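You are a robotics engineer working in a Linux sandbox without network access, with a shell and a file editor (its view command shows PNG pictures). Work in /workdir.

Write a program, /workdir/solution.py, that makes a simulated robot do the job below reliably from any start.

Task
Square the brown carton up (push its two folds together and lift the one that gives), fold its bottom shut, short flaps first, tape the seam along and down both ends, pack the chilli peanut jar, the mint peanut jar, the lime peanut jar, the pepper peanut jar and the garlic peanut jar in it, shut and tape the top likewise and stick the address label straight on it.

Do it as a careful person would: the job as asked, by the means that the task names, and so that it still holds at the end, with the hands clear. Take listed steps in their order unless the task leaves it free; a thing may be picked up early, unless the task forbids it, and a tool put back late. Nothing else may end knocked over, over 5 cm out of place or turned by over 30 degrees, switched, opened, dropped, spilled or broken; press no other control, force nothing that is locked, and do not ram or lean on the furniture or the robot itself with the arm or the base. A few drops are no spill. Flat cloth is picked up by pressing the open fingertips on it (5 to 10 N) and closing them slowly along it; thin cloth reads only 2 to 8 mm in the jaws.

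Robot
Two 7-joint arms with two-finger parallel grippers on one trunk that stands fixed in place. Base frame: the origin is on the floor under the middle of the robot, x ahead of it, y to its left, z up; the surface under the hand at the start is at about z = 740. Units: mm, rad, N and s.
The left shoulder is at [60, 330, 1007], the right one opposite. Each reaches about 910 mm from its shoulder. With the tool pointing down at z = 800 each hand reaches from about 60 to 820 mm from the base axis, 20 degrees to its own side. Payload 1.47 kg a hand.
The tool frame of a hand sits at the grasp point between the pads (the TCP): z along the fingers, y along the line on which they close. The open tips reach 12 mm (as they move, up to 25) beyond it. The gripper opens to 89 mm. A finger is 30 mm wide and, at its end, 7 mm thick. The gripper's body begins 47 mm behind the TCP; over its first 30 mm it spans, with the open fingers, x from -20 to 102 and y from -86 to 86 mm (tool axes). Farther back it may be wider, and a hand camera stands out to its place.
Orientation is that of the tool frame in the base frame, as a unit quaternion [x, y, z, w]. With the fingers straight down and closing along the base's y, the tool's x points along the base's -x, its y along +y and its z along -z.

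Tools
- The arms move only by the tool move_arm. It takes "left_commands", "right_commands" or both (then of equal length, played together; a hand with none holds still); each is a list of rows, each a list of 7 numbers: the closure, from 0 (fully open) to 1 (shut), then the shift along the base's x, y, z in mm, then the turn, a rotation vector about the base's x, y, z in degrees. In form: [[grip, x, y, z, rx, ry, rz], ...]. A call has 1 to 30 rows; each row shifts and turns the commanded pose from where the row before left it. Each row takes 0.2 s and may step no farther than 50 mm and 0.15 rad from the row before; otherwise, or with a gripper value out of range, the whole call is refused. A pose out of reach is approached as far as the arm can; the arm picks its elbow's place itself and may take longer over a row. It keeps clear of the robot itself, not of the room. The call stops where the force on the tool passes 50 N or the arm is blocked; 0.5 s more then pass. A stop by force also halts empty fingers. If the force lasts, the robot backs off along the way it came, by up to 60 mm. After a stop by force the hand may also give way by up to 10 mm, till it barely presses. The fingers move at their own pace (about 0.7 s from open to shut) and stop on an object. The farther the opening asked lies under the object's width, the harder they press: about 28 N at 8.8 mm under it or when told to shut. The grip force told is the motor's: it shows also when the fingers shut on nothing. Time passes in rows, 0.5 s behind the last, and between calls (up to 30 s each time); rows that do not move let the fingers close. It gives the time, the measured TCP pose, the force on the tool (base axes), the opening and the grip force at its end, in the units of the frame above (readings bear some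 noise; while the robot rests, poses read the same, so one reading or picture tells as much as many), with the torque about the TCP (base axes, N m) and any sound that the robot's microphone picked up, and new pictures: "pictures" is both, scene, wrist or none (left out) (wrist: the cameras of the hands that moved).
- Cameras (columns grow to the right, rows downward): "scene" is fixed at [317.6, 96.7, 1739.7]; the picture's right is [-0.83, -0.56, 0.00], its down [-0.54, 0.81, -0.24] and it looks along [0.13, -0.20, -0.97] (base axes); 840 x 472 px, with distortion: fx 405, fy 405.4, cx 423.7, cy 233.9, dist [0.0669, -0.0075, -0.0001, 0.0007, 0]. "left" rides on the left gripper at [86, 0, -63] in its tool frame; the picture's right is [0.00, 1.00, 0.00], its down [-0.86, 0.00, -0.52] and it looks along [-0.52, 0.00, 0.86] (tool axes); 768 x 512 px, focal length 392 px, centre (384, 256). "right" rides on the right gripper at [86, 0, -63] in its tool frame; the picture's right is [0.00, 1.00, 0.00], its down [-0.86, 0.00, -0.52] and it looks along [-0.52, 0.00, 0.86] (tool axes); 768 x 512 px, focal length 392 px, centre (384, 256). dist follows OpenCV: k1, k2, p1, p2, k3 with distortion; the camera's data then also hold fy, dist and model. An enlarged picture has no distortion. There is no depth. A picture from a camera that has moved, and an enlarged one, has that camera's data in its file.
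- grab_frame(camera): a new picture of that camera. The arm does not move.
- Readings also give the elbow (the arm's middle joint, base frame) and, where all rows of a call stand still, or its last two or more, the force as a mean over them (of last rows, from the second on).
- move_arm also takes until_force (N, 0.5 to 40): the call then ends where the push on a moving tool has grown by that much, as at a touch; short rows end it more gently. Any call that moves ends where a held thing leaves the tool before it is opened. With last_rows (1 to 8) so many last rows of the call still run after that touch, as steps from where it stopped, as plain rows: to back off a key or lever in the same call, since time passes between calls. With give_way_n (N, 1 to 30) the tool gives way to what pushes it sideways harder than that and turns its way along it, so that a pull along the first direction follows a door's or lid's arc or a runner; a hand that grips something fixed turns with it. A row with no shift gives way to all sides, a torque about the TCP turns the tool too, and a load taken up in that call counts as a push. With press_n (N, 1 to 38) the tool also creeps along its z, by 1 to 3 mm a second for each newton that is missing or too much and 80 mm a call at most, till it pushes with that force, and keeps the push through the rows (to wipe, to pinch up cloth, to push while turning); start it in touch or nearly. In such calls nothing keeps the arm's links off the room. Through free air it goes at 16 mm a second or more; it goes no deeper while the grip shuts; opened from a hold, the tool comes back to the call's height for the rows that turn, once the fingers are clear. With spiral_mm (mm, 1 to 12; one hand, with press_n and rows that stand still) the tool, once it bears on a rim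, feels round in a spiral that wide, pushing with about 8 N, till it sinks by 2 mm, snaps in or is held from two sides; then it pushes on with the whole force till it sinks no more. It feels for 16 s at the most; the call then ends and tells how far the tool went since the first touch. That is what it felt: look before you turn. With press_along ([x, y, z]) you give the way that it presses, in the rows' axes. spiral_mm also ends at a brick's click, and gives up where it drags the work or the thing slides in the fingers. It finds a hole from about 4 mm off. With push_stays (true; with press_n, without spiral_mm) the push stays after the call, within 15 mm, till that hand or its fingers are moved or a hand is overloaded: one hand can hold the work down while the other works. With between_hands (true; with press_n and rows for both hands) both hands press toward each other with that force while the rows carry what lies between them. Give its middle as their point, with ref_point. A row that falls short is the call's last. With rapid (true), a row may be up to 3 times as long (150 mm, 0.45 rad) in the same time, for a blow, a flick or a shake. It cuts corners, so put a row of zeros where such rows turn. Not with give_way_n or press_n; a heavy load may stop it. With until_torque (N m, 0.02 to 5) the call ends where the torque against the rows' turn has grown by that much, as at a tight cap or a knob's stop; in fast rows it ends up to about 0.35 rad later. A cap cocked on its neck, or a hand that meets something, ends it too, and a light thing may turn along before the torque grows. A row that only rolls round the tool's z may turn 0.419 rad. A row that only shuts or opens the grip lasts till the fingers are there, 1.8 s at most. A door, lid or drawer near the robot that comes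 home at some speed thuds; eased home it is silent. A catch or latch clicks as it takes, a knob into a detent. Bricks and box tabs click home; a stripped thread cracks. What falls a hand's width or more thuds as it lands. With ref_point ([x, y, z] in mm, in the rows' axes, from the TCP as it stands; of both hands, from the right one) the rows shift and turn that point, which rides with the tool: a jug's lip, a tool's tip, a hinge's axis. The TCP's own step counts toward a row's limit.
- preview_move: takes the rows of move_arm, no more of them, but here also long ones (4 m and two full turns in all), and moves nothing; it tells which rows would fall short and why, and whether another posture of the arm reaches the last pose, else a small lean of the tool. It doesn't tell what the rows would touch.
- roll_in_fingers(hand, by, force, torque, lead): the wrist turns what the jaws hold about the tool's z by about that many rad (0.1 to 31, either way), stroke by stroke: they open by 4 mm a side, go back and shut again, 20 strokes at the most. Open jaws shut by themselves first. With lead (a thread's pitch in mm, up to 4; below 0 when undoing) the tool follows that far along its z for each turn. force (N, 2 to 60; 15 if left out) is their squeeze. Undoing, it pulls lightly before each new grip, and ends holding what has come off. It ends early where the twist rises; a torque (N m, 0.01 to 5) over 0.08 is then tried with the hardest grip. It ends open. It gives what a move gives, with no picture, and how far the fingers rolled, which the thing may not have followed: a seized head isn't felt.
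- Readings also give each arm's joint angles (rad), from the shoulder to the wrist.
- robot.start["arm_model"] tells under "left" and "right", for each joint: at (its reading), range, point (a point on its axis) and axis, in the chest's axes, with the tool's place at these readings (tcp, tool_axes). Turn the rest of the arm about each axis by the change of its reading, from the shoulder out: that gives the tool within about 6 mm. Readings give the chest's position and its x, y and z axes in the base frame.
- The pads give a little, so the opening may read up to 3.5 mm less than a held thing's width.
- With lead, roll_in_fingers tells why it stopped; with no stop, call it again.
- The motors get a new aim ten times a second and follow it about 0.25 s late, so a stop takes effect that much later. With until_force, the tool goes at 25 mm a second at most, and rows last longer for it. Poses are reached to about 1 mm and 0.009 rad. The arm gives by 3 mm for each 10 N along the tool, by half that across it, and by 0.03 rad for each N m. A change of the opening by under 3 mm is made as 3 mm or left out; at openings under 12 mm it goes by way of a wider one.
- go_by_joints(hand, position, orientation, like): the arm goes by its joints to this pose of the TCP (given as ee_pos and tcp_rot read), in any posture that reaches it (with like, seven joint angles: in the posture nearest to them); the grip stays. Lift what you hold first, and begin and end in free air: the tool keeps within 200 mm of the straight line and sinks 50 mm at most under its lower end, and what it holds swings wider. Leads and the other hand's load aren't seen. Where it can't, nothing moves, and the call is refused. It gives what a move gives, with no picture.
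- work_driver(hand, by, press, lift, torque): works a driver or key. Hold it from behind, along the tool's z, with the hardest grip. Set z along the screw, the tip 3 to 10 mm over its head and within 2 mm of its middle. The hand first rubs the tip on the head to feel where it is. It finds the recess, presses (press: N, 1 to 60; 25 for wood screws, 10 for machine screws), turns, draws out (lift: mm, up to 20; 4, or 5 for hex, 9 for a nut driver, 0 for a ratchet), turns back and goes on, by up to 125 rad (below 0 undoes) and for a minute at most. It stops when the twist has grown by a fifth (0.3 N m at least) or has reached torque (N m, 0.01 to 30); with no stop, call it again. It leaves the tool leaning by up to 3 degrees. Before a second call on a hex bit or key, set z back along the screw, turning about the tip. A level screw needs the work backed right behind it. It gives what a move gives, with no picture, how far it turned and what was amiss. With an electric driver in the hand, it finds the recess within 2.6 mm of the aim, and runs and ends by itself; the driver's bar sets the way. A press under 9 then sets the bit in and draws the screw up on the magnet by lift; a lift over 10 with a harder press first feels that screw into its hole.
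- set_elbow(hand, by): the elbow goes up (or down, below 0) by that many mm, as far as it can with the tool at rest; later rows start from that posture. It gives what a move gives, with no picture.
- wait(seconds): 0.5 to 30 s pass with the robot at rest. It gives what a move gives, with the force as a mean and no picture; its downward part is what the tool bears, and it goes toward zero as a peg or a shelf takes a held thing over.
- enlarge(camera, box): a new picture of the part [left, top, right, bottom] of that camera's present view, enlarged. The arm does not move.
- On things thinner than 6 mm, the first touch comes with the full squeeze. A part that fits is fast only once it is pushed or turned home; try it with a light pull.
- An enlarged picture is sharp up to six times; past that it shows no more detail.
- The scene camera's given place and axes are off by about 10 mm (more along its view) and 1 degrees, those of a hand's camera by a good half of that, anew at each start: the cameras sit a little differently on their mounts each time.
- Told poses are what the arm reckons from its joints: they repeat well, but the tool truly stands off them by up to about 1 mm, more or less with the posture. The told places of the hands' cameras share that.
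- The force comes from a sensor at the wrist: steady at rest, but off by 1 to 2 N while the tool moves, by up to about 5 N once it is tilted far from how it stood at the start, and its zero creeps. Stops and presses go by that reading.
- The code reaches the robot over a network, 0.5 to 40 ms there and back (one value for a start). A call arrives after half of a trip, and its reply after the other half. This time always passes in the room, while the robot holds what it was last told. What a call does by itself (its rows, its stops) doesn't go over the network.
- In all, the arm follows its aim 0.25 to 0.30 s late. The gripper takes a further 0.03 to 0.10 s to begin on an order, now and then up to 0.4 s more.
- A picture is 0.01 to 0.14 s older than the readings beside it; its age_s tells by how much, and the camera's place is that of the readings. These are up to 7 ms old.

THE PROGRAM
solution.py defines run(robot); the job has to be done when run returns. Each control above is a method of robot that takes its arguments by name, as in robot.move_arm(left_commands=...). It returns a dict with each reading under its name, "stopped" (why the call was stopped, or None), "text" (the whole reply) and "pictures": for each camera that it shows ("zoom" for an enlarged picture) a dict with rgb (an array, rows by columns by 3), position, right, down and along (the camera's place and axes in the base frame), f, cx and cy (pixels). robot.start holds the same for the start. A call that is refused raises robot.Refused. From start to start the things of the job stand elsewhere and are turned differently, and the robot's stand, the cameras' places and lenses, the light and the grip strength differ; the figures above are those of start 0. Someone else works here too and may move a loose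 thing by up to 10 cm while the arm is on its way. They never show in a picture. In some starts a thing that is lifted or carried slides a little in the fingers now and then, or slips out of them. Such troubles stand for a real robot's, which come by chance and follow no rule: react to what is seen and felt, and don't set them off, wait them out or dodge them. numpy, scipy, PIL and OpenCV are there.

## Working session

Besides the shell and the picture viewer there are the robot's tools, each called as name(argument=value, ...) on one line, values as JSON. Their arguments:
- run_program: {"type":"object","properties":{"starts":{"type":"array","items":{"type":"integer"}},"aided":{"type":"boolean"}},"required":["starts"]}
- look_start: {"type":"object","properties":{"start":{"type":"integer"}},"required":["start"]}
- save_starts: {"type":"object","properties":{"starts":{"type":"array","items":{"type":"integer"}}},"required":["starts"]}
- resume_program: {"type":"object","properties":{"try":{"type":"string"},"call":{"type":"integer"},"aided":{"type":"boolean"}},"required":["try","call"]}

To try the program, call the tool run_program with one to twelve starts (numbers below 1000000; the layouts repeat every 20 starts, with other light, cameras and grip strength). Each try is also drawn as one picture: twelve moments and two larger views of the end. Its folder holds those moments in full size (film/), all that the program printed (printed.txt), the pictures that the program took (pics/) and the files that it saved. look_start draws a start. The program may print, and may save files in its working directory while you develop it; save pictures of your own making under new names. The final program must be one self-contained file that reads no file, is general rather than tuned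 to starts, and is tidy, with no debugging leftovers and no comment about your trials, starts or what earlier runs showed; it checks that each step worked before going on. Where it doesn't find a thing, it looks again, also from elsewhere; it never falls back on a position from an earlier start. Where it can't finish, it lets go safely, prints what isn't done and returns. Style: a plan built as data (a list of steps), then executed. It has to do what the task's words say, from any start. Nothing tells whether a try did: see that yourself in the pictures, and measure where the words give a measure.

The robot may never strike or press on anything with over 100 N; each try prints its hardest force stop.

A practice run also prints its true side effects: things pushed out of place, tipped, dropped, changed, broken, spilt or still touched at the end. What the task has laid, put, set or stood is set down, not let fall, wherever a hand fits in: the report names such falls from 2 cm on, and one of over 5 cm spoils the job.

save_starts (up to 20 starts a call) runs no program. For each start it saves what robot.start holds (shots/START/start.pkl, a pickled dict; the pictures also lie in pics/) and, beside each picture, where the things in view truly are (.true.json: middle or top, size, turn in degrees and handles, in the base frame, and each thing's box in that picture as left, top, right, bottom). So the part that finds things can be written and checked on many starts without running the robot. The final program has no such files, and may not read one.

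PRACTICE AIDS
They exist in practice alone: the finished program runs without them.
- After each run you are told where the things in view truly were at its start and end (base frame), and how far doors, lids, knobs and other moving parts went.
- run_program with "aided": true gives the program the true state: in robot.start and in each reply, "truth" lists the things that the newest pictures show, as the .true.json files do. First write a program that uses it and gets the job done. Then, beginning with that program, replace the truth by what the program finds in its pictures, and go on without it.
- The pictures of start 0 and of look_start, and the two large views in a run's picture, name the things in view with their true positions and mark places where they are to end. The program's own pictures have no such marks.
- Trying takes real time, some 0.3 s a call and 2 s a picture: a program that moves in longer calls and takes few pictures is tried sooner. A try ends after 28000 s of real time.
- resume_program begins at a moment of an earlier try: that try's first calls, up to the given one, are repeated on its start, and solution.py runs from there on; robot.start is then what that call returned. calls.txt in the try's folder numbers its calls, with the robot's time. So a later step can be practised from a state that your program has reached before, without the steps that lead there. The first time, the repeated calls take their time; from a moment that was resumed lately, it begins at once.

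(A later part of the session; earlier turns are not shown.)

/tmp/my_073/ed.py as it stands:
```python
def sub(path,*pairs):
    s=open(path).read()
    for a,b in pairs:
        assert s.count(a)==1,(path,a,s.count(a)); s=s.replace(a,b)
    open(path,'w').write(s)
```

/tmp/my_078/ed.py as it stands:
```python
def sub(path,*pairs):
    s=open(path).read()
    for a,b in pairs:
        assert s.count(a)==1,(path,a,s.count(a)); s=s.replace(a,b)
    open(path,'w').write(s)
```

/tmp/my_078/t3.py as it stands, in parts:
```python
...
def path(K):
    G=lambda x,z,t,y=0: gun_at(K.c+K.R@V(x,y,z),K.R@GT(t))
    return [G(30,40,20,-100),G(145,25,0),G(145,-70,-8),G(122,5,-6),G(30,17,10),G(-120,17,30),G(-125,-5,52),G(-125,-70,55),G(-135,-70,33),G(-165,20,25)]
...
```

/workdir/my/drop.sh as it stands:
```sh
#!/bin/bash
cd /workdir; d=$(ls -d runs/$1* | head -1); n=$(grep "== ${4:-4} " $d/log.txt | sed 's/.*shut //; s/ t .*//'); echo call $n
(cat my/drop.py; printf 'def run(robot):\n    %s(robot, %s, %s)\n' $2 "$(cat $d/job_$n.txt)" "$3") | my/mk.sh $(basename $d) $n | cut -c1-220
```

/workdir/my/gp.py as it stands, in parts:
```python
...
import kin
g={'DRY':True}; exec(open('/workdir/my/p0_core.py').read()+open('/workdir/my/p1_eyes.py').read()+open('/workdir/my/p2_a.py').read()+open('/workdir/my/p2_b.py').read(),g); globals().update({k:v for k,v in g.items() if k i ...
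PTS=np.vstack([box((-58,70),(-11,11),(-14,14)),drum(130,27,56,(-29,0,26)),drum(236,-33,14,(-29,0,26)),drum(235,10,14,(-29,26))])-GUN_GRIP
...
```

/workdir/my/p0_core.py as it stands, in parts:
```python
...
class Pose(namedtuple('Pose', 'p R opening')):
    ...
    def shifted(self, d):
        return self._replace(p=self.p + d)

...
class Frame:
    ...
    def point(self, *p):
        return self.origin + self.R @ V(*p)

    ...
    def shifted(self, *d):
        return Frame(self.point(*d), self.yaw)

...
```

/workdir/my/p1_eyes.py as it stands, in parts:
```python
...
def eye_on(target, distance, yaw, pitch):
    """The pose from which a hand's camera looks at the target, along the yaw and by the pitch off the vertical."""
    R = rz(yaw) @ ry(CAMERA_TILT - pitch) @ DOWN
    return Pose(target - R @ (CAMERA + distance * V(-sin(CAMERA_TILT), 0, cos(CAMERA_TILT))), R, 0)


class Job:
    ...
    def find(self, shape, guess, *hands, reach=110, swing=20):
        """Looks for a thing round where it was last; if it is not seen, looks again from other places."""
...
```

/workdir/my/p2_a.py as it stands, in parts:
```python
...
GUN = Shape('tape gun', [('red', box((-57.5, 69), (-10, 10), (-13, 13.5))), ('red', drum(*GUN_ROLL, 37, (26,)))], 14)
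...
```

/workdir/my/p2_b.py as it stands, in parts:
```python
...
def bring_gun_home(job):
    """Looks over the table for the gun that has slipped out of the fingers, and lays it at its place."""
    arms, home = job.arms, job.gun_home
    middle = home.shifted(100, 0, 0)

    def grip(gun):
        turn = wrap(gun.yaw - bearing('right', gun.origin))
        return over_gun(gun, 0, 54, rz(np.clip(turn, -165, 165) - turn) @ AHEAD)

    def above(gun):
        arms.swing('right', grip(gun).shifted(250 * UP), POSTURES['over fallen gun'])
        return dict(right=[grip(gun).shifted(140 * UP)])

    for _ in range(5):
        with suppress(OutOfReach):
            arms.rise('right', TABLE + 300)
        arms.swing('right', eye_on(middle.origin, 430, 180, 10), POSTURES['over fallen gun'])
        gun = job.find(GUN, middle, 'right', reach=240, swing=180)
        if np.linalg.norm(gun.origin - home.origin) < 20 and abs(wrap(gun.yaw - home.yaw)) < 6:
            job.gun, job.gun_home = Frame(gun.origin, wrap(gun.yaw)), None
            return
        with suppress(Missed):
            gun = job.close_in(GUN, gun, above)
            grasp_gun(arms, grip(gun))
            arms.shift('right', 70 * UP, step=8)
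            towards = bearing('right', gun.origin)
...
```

resume_program(try="079_start16", call=90, aided=true)

```text
start 16: the program ran to its end; ended at 253 s after 20 calls; force stops 0; side effects: carton back bottom is still touched; carton front bottom is still touched; picture: runs/082_start16/film.png
truly, at the start (base frame, mm): brown carton middle [475.0, -125.0, 742.0], turned -90.0 degrees; chilli peanut jar middle [373.0, 166.0, 788.0], turned -99.0 degrees; brown carton inside top [430.0, -125.0, 838.0], turned -90.0 degrees; mint peanut jar middle [419.0, 74.0, 788.0], turned -90.0 degrees; lime peanut jar middle [465.0, 166.0, 788.0], turned -81.0 degrees; pepper peanut jar middle [511.0, 74.0, 788.0], turned -99.0 degrees; garlic peanut jar middle [557.0, 166.0, 788.0], turned -90.0 degrees; address label middle [669.0, 85.0, 815.0], turned -90.0 degrees; brown carton left bottom flap middle [380.0, -105.0, 749.0], turned to 0.0 degrees (shut 90.0, open 0.0); brown carton front bottom flap middle [376.0, -125.0, 742.0], turned to 0.0 degrees (shut 90.0, open 0.0); brown carton left wall middle [475.0, -105.0, 749.0], turned to 2.0 degrees (shut 90.0, open 0.0); jar board middle [465.0, 120.0, 745.0], turned -90.0 degrees; brown carton left top flap middle [570.0, -105.0, 749.0], turned to 0.0 degrees (shut 90.0, open 0.0); brown carton front top flap middle [574.0, -125.0, 742.0], turned to 0.0 degrees (shut 90.0, open 0.0); brown carton back bottom flap middle [376.0, -315.0, 752.0], turned to 0.0 degrees (shut 90.0, open 0.0); brown carton back wall middle [475.0, -315.0, 752.0], turned to 178.0 degrees (shut 90.0, open 0.0)
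truly, at the end (base frame, mm): chilli peanut jar middle [373.0, 166.0, 788.0], turned -99.0 degrees; brown carton inside top [514.0, -149.0, 931.0], turned 136.0 degrees; mint peanut jar middle [419.0, 74.0, 788.0], turned -90.0 degrees; lime peanut jar middle [465.0, 166.0, 788.0], turned -81.0 degrees; pepper peanut jar middle [511.0, 74.0, 788.0], turned -99.0 degrees; garlic peanut jar middle [557.0, 166.0, 788.0], turned -90.0 degrees; address label middle [669.0, 85.0, 815.0], turned -90.0 degrees; brown carton right bottom flap middle [461.0, -100.0, 933.0], turned to 90.0 degrees (shut 90.0, open 0.0); brown carton back bottom flap middle [475.0, -179.0, 937.0], turned to 90.2 degrees (shut 90.0, open 0.0); brown carton right wall middle [428.0, -65.0, 886.0], turned to 88.0 degrees (shut 90.0, open 0.0); brown carton front bottom flap middle [548.0, -114.0, 937.0], turned to 90.2 degrees (shut 90.0, open 0.0); brown carton back wall middle [442.0, -214.0, 886.0], turned to 92.0 degrees (shut 90.0, open 0.0); brown carton left bottom flap middle [562.0, -193.0, 933.0], turned to 90.0 degrees (shut 90.0, open 0.0); brown carton right top flap middle [428.0, -66.0, 792.0], turned to 0.5 degrees (shut 90.0, open 0.0); brown carton left wall middle [595.0, -228.0, 886.0], turned to 88.0 degrees (shut 90.0, open 0.0); brown carton back top flap middle [443.0, -213.0, 788.0], turned to 1.7 degrees (shut 90.0, open 0.0)
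truly, parts that move: brown carton left bottom flap turns from 90 (shut) to 0 (open) degrees: 0 at the start, 0 to 90 on the way, 90 at the end; brown carton front bottom flap turns from 90 (shut) to 0 (open) degrees: 0 at the start, 0 to 90.2 on the way, 90.2 at the end; brown carton left wall turns from 90 (shut) to 0 (open) degrees: 2 at the start, 2 to 88 on the way, 88 at the end; brown carton left top flap turns from 90 (shut) to 0 (open) degrees: 0 at the start, 0 to 0 on the way, 0 at the end; brown carton front top flap turns from 90 (shut) to 0 (open) degrees: 0 at the start, 0 to 0 on the way, 0 at the end; brown carton back bottom flap turns from 90 (shut) to 0 (open) degrees: 0 at the start, 0 to 90.2 on the way, 90.2 at the end; brown carton back wall turns from 90 (shut) to 0 (open) degrees: 178 at the start, 92 to 178 on the way, 92 at the end; brown carton right bottom flap turns from 90 (shut) to 0 (open) degrees: 90 at the start, 90 to 90 on the way, 90 at the end
```

```bash
cd /workdir; cut -c1-200 runs/082_start16/log.txt
```

```text
[4] see tape gun [ 410.1 -552.6  769. ] -0.3 fit 0.95 moved 1 err [-0.9 -0.6  0. ] -0.3 0.6s
DROP 20 of 53 [ 542.9 -551.8  848.2]
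  TRUE True {'centre': [570.0, -504.0, 769.0], 'yaw': 120.0, 'tilt': 0, 'foot_top_z': [740.0, 798.0], 'handles': [[633.0, -576.0, 769.0]]}
[13] see tape gun [ 423.2 -418.6  769. ] -37.5 fit -0.98 moved 135 err [241.2 103.    0. ] -157.5 13.0s
[15] see tape gun [ 412.2 -450.8  769. ] -22.7 fit -0.97 moved 102 err [218.8 128.6   0. ] -142.7 14.2s
[17] see tape gun [ 410.7 -451.8  769. ] -22.1 fit -0.97 moved 101 err [218.7 130.4   0. ] -142.1 13.3s
[19] see tape gun [ 409.2 -469.3  769. ] -14.4 fit -0.96 moved 83 err [204.2 140.5   0. ] -134.4 13.6s
FAILED the tape gun is not to be seen
  TRUE False {'centre': [570.0, -504.0, 769.0], 'yaw': 120.0, 'tilt': 0, 'foot_top_z': [740.0, 798.0], 'handles': [[633.0, -576.0, 769.0]]}
```

```bash
cd /workdir; python3 - <<'E'
import sys; sys.path.insert(0,'my')
from ed import sub
sub('my/p2_b.py',("""    arms, home = job.arms, job.gun_home

    def grip(gun):""","""    arms, home = job.arms, job.gun_home
    middle = home.shifted(100, 0, 0)

    def grip(gun):"""),
("eye_on(home.point(70, 0, 0), 430, 180, 10)","eye_on(middle.origin, 430, 180, 10)"),
("job.find(GUN, home, 'right', reach=200, swing=180)","job.find(GUN, middle, 'right', reach=240, swing=180)"))
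E
my/drop.sh 079_start16 drops "[20,26,31,36,42]" | grep -v "link 8"
```

```text
call 90
call 10: right stretched 0.64 row 6 [ 548. -551. 1040.]
FAILED the tape gun cannot be laid at its place
dry ok 84 calls 122 s {'left': array([ 0.3,  0.2,  0.5,  1.9, -0.2,  0.8, -1.3]), 'right': array([-0.4,  0.1, -0.1,  2.2,  0. ,  0.8, -0.5])}
```

resume_program(try="079_start16", call=90, aided=true)

```text
start 16: the program ran to its end; ended at 438 s after 79 calls; force stops 0; side effects: carton back bottom is still touched; carton front bottom is still touched; picture: runs/083_start16/film.png
truly, at the start (base frame, mm): brown carton middle [475.0, -125.0, 742.0], turned -90.0 degrees; chilli peanut jar middle [373.0, 166.0, 788.0], turned -99.0 degrees; brown carton inside top [430.0, -125.0, 838.0], turned -90.0 degrees; mint peanut jar middle [419.0, 74.0, 788.0], turned -90.0 degrees; lime peanut jar middle [465.0, 166.0, 788.0], turned -81.0 degrees; pepper peanut jar middle [511.0, 74.0, 788.0], turned -99.0 degrees; garlic peanut jar middle [557.0, 166.0, 788.0], turned -90.0 degrees; address label middle [669.0, 85.0, 815.0], turned -90.0 degrees; brown carton left bottom flap middle [380.0, -105.0, 749.0], turned to 0.0 degrees (shut 90.0, open 0.0); brown carton front bottom flap middle [376.0, -125.0, 742.0], turned to 0.0 degrees (shut 90.0, open 0.0); brown carton left wall middle [475.0, -105.0, 749.0], turned to 2.0 degrees (shut 90.0, open 0.0); jar board middle [465.0, 120.0, 745.0], turned -90.0 degrees; brown carton left top flap middle [570.0, -105.0, 749.0], turned to 0.0 degrees (shut 90.0, open 0.0); brown carton front top flap middle [574.0, -125.0, 742.0], turned to 0.0 degrees (shut 90.0, open 0.0); brown carton back bottom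 flap middle [376.0, -315.0, 752.0], turned to 0.0 degrees (shut 90.0, open 0.0); brown carton back wall middle [475.0, -315.0, 752.0], turned to 178.0 degrees (shut 90.0, open 0.0)
truly, at the end (base frame, mm): chilli peanut jar middle [373.0, 166.0, 788.0], turned -99.0 degrees; brown carton inside top [514.0, -149.0, 931.0], turned 136.0 degrees; mint peanut jar middle [419.0, 74.0, 788.0], turned -90.0 degrees; lime peanut jar middle [465.0, 166.0, 788.0], turned -81.0 degrees; pepper peanut jar middle [511.0, 74.0, 788.0], turned -99.0 degrees; garlic peanut jar middle [557.0, 166.0, 788.0], turned -90.0 degrees; address label middle [669.0, 85.0, 815.0], turned -90.0 degrees; brown carton right bottom flap middle [462.0, -100.0, 933.0], turned to 90.0 degrees (shut 90.0, open 0.0); brown carton back bottom flap middle [476.0, -180.0, 937.0], turned to 90.2 degrees (shut 90.0, open 0.0); brown carton right wall middle [428.0, -66.0, 886.0], turned to 88.0 degrees (shut 90.0, open 0.0); brown carton front bottom flap middle [548.0, -114.0, 937.0], turned to 90.2 degrees (shut 90.0, open 0.0); brown carton back wall middle [442.0, -214.0, 886.0], turned to 92.0 degrees (shut 90.0, open 0.0); brown carton left bottom flap middle [562.0, -194.0, 933.0], turned to 90.0 degrees (shut 90.0, open 0.0); brown carton right top flap middle [429.0, -66.0, 792.0], turned to 0.5 degrees (shut 90.0, open 0.0); brown carton left wall middle [596.0, -229.0, 886.0], turned to 88.0 degrees (shut 90.0, open 0.0); brown carton back top flap middle [443.0, -213.0, 788.0], turned to 1.7 degrees (shut 90.0, open 0.0)
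truly, parts that move: brown carton left bottom flap turns from 90 (shut) to 0 (open) degrees: 0 at the start, 0 to 90 on the way, 90 at the end; brown carton front bottom flap turns from 90 (shut) to 0 (open) degrees: 0 at the start, 0 to 90.2 on the way, 90.2 at the end; brown carton left wall turns from 90 (shut) to 0 (open) degrees: 2 at the start, 2 to 88 on the way, 88 at the end; brown carton left top flap turns from 90 (shut) to 0 (open) degrees: 0 at the start, 0 to 0 on the way, 0 at the end; brown carton front top flap turns from 90 (shut) to 0 (open) degrees: 0 at the start, 0 to 0 on the way, 0 at the end; brown carton back bottom flap turns from 90 (shut) to 0 (open) degrees: 0 at the start, 0 to 90.2 on the way, 90.2 at the end; brown carton back wall turns from 90 (shut) to 0 (open) degrees: 178 at the start, 92 to 178 on the way, 92 at the end; brown carton right bottom flap turns from 90 (shut) to 0 (open) degrees: 90 at the start, 90 to 90 on the way, 90 at the end
```

```bash
cd /workdir; cut -c1-200 $(ls -d runs/* | tail -1)/log.txt
```

```text
[4] see tape gun [ 410.2 -552.5  769. ] -0.3 fit 0.95 moved 1 err [-0.8 -0.5  0. ] -0.3 0.6s
DROP 20 of 53 [ 542.9 -551.8  848.2]
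  TRUE True {'centre': [527.0, -521.0, 769.0], 'yaw': 101.0, 'tilt': 0, 'foot_top_z': [740.0, 798.0], 'handles': [[562.0, -609.0, 769.0]]}
[13] see tape gun [ 559.9 -608.1  769. ] 100.7 fit 0.78 moved 74 err [1.2 1.9 0. ] -0.3 16.4s
[17] see tape gun [ 560.9 -608.9  769. ] 100.8 fit 0.87 moved 1 err [0.3 1.1 0. ] -0.2 0.6s
[23] gun down r p[ 455.8 -552.5  771.2] F[ 0.3 -0.1 -0.9] w21.8
[28] see tape gun [ 410.5 -550.2  769. ] -0.5 fit 0.93 moved 100 err [-0.5  1.8  0. ] -0.5 17.1s
  TRUE False {'centre': [505.0, -534.0, 769.0], 'yaw': 0.0, 'tilt': 0, 'foot_top_z': [740.0, 798.0], 'handles': [[411.0, -552.0, 769.0]]}
[33] see tape gun [ 410.1 -552.4  769. ] -0.5 fit 0.95 moved 2 err [-0.9 -0.4  0. ] -0.5 0.6s
DROP 26 of 53 [ 566.4 -530.9  919.1]
  TRUE True {'centre': [597.0, -520.0, 769.0], 'yaw': 146.0, 'tilt': 0, 'foot_top_z': [740.0, 798.0], 'handles': [[684.0, -559.0, 769.0]]}
[43] see tape gun [ 683.6 -557.9  769. ] 145.6 fit 0.93 moved 174 err [ 0.9 -0.7  0. ] -0.4 17.4s
[47] see tape gun [ 683.2 -559.3  769. ] 145.4 fit 0.66 moved 1 err [0.5 0.7 0. ] -0.6 0.6s
[53] gun down r p[ 456.  -552.9  771.3] F[ 0.1 -0.3  0.2] w21.8
[58] see tape gun [ 410.6 -550.4  769. ] -0.7 fit 0.94 moved 100 err [-1.4  1.6  0. ] -0.7 18.6s
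  TRUE False {'centre': [505.0, -535.0, 769.0], 'yaw': 0.0, 'tilt': 0, 'foot_top_z': [740.0, 798.0], 'handles': [[412.0, -552.0, 769.0]]}
[63] see tape gun [ 410.7 -552.7  769. ] -0.5 fit 0.95 moved 2 err [-1.3 -0.7  0. ] -0.5 0.6s
DROP 31 of 53 [ 593.6 -499.1 1034.4]
   [69 move_arm] heard: thud
  TRUE False {'centre': [541.0, -489.0, 962.0], 'yaw': 132.0, 'tilt': 33, 'foot_top_z': [858.0, 1067.0], 'handles': [[610.0, -541.0, 1003.0]]}
[72] see tape gun [ 614.  -681.2  769. ] -61.9 fit -0.99 moved 164 err [-106.9   90.9 -234. ] -193.9 17.8s
[74] see tape gun [ 589.4 -552.3  769. ] -88.6 fit -0.59 moved 79 err [   5.4   22.9 -234. ] -220.6 17.6s
[76] see tape gun [ 587.3 -555.8  769. ] -91.3 fit -0.44 moved 77 err [   4.2   26.8 -234. ] -223.3 17.0s
[78] see tape gun [ 577.9 -562.2  769. ] -89.3 fit -0.66 moved 68 err [   5.7   38.  -234. ] -221.3 17.9s
FAILED the tape gun is not to be seen
  TRUE False {'centre': [541.0, -489.0, 962.0], 'yaw': 132.0, 'tilt': 33, 'foot_top_z': [858.0, 1067.0], 'handles': [[610.0, -541.0, 1003.0]]}
```

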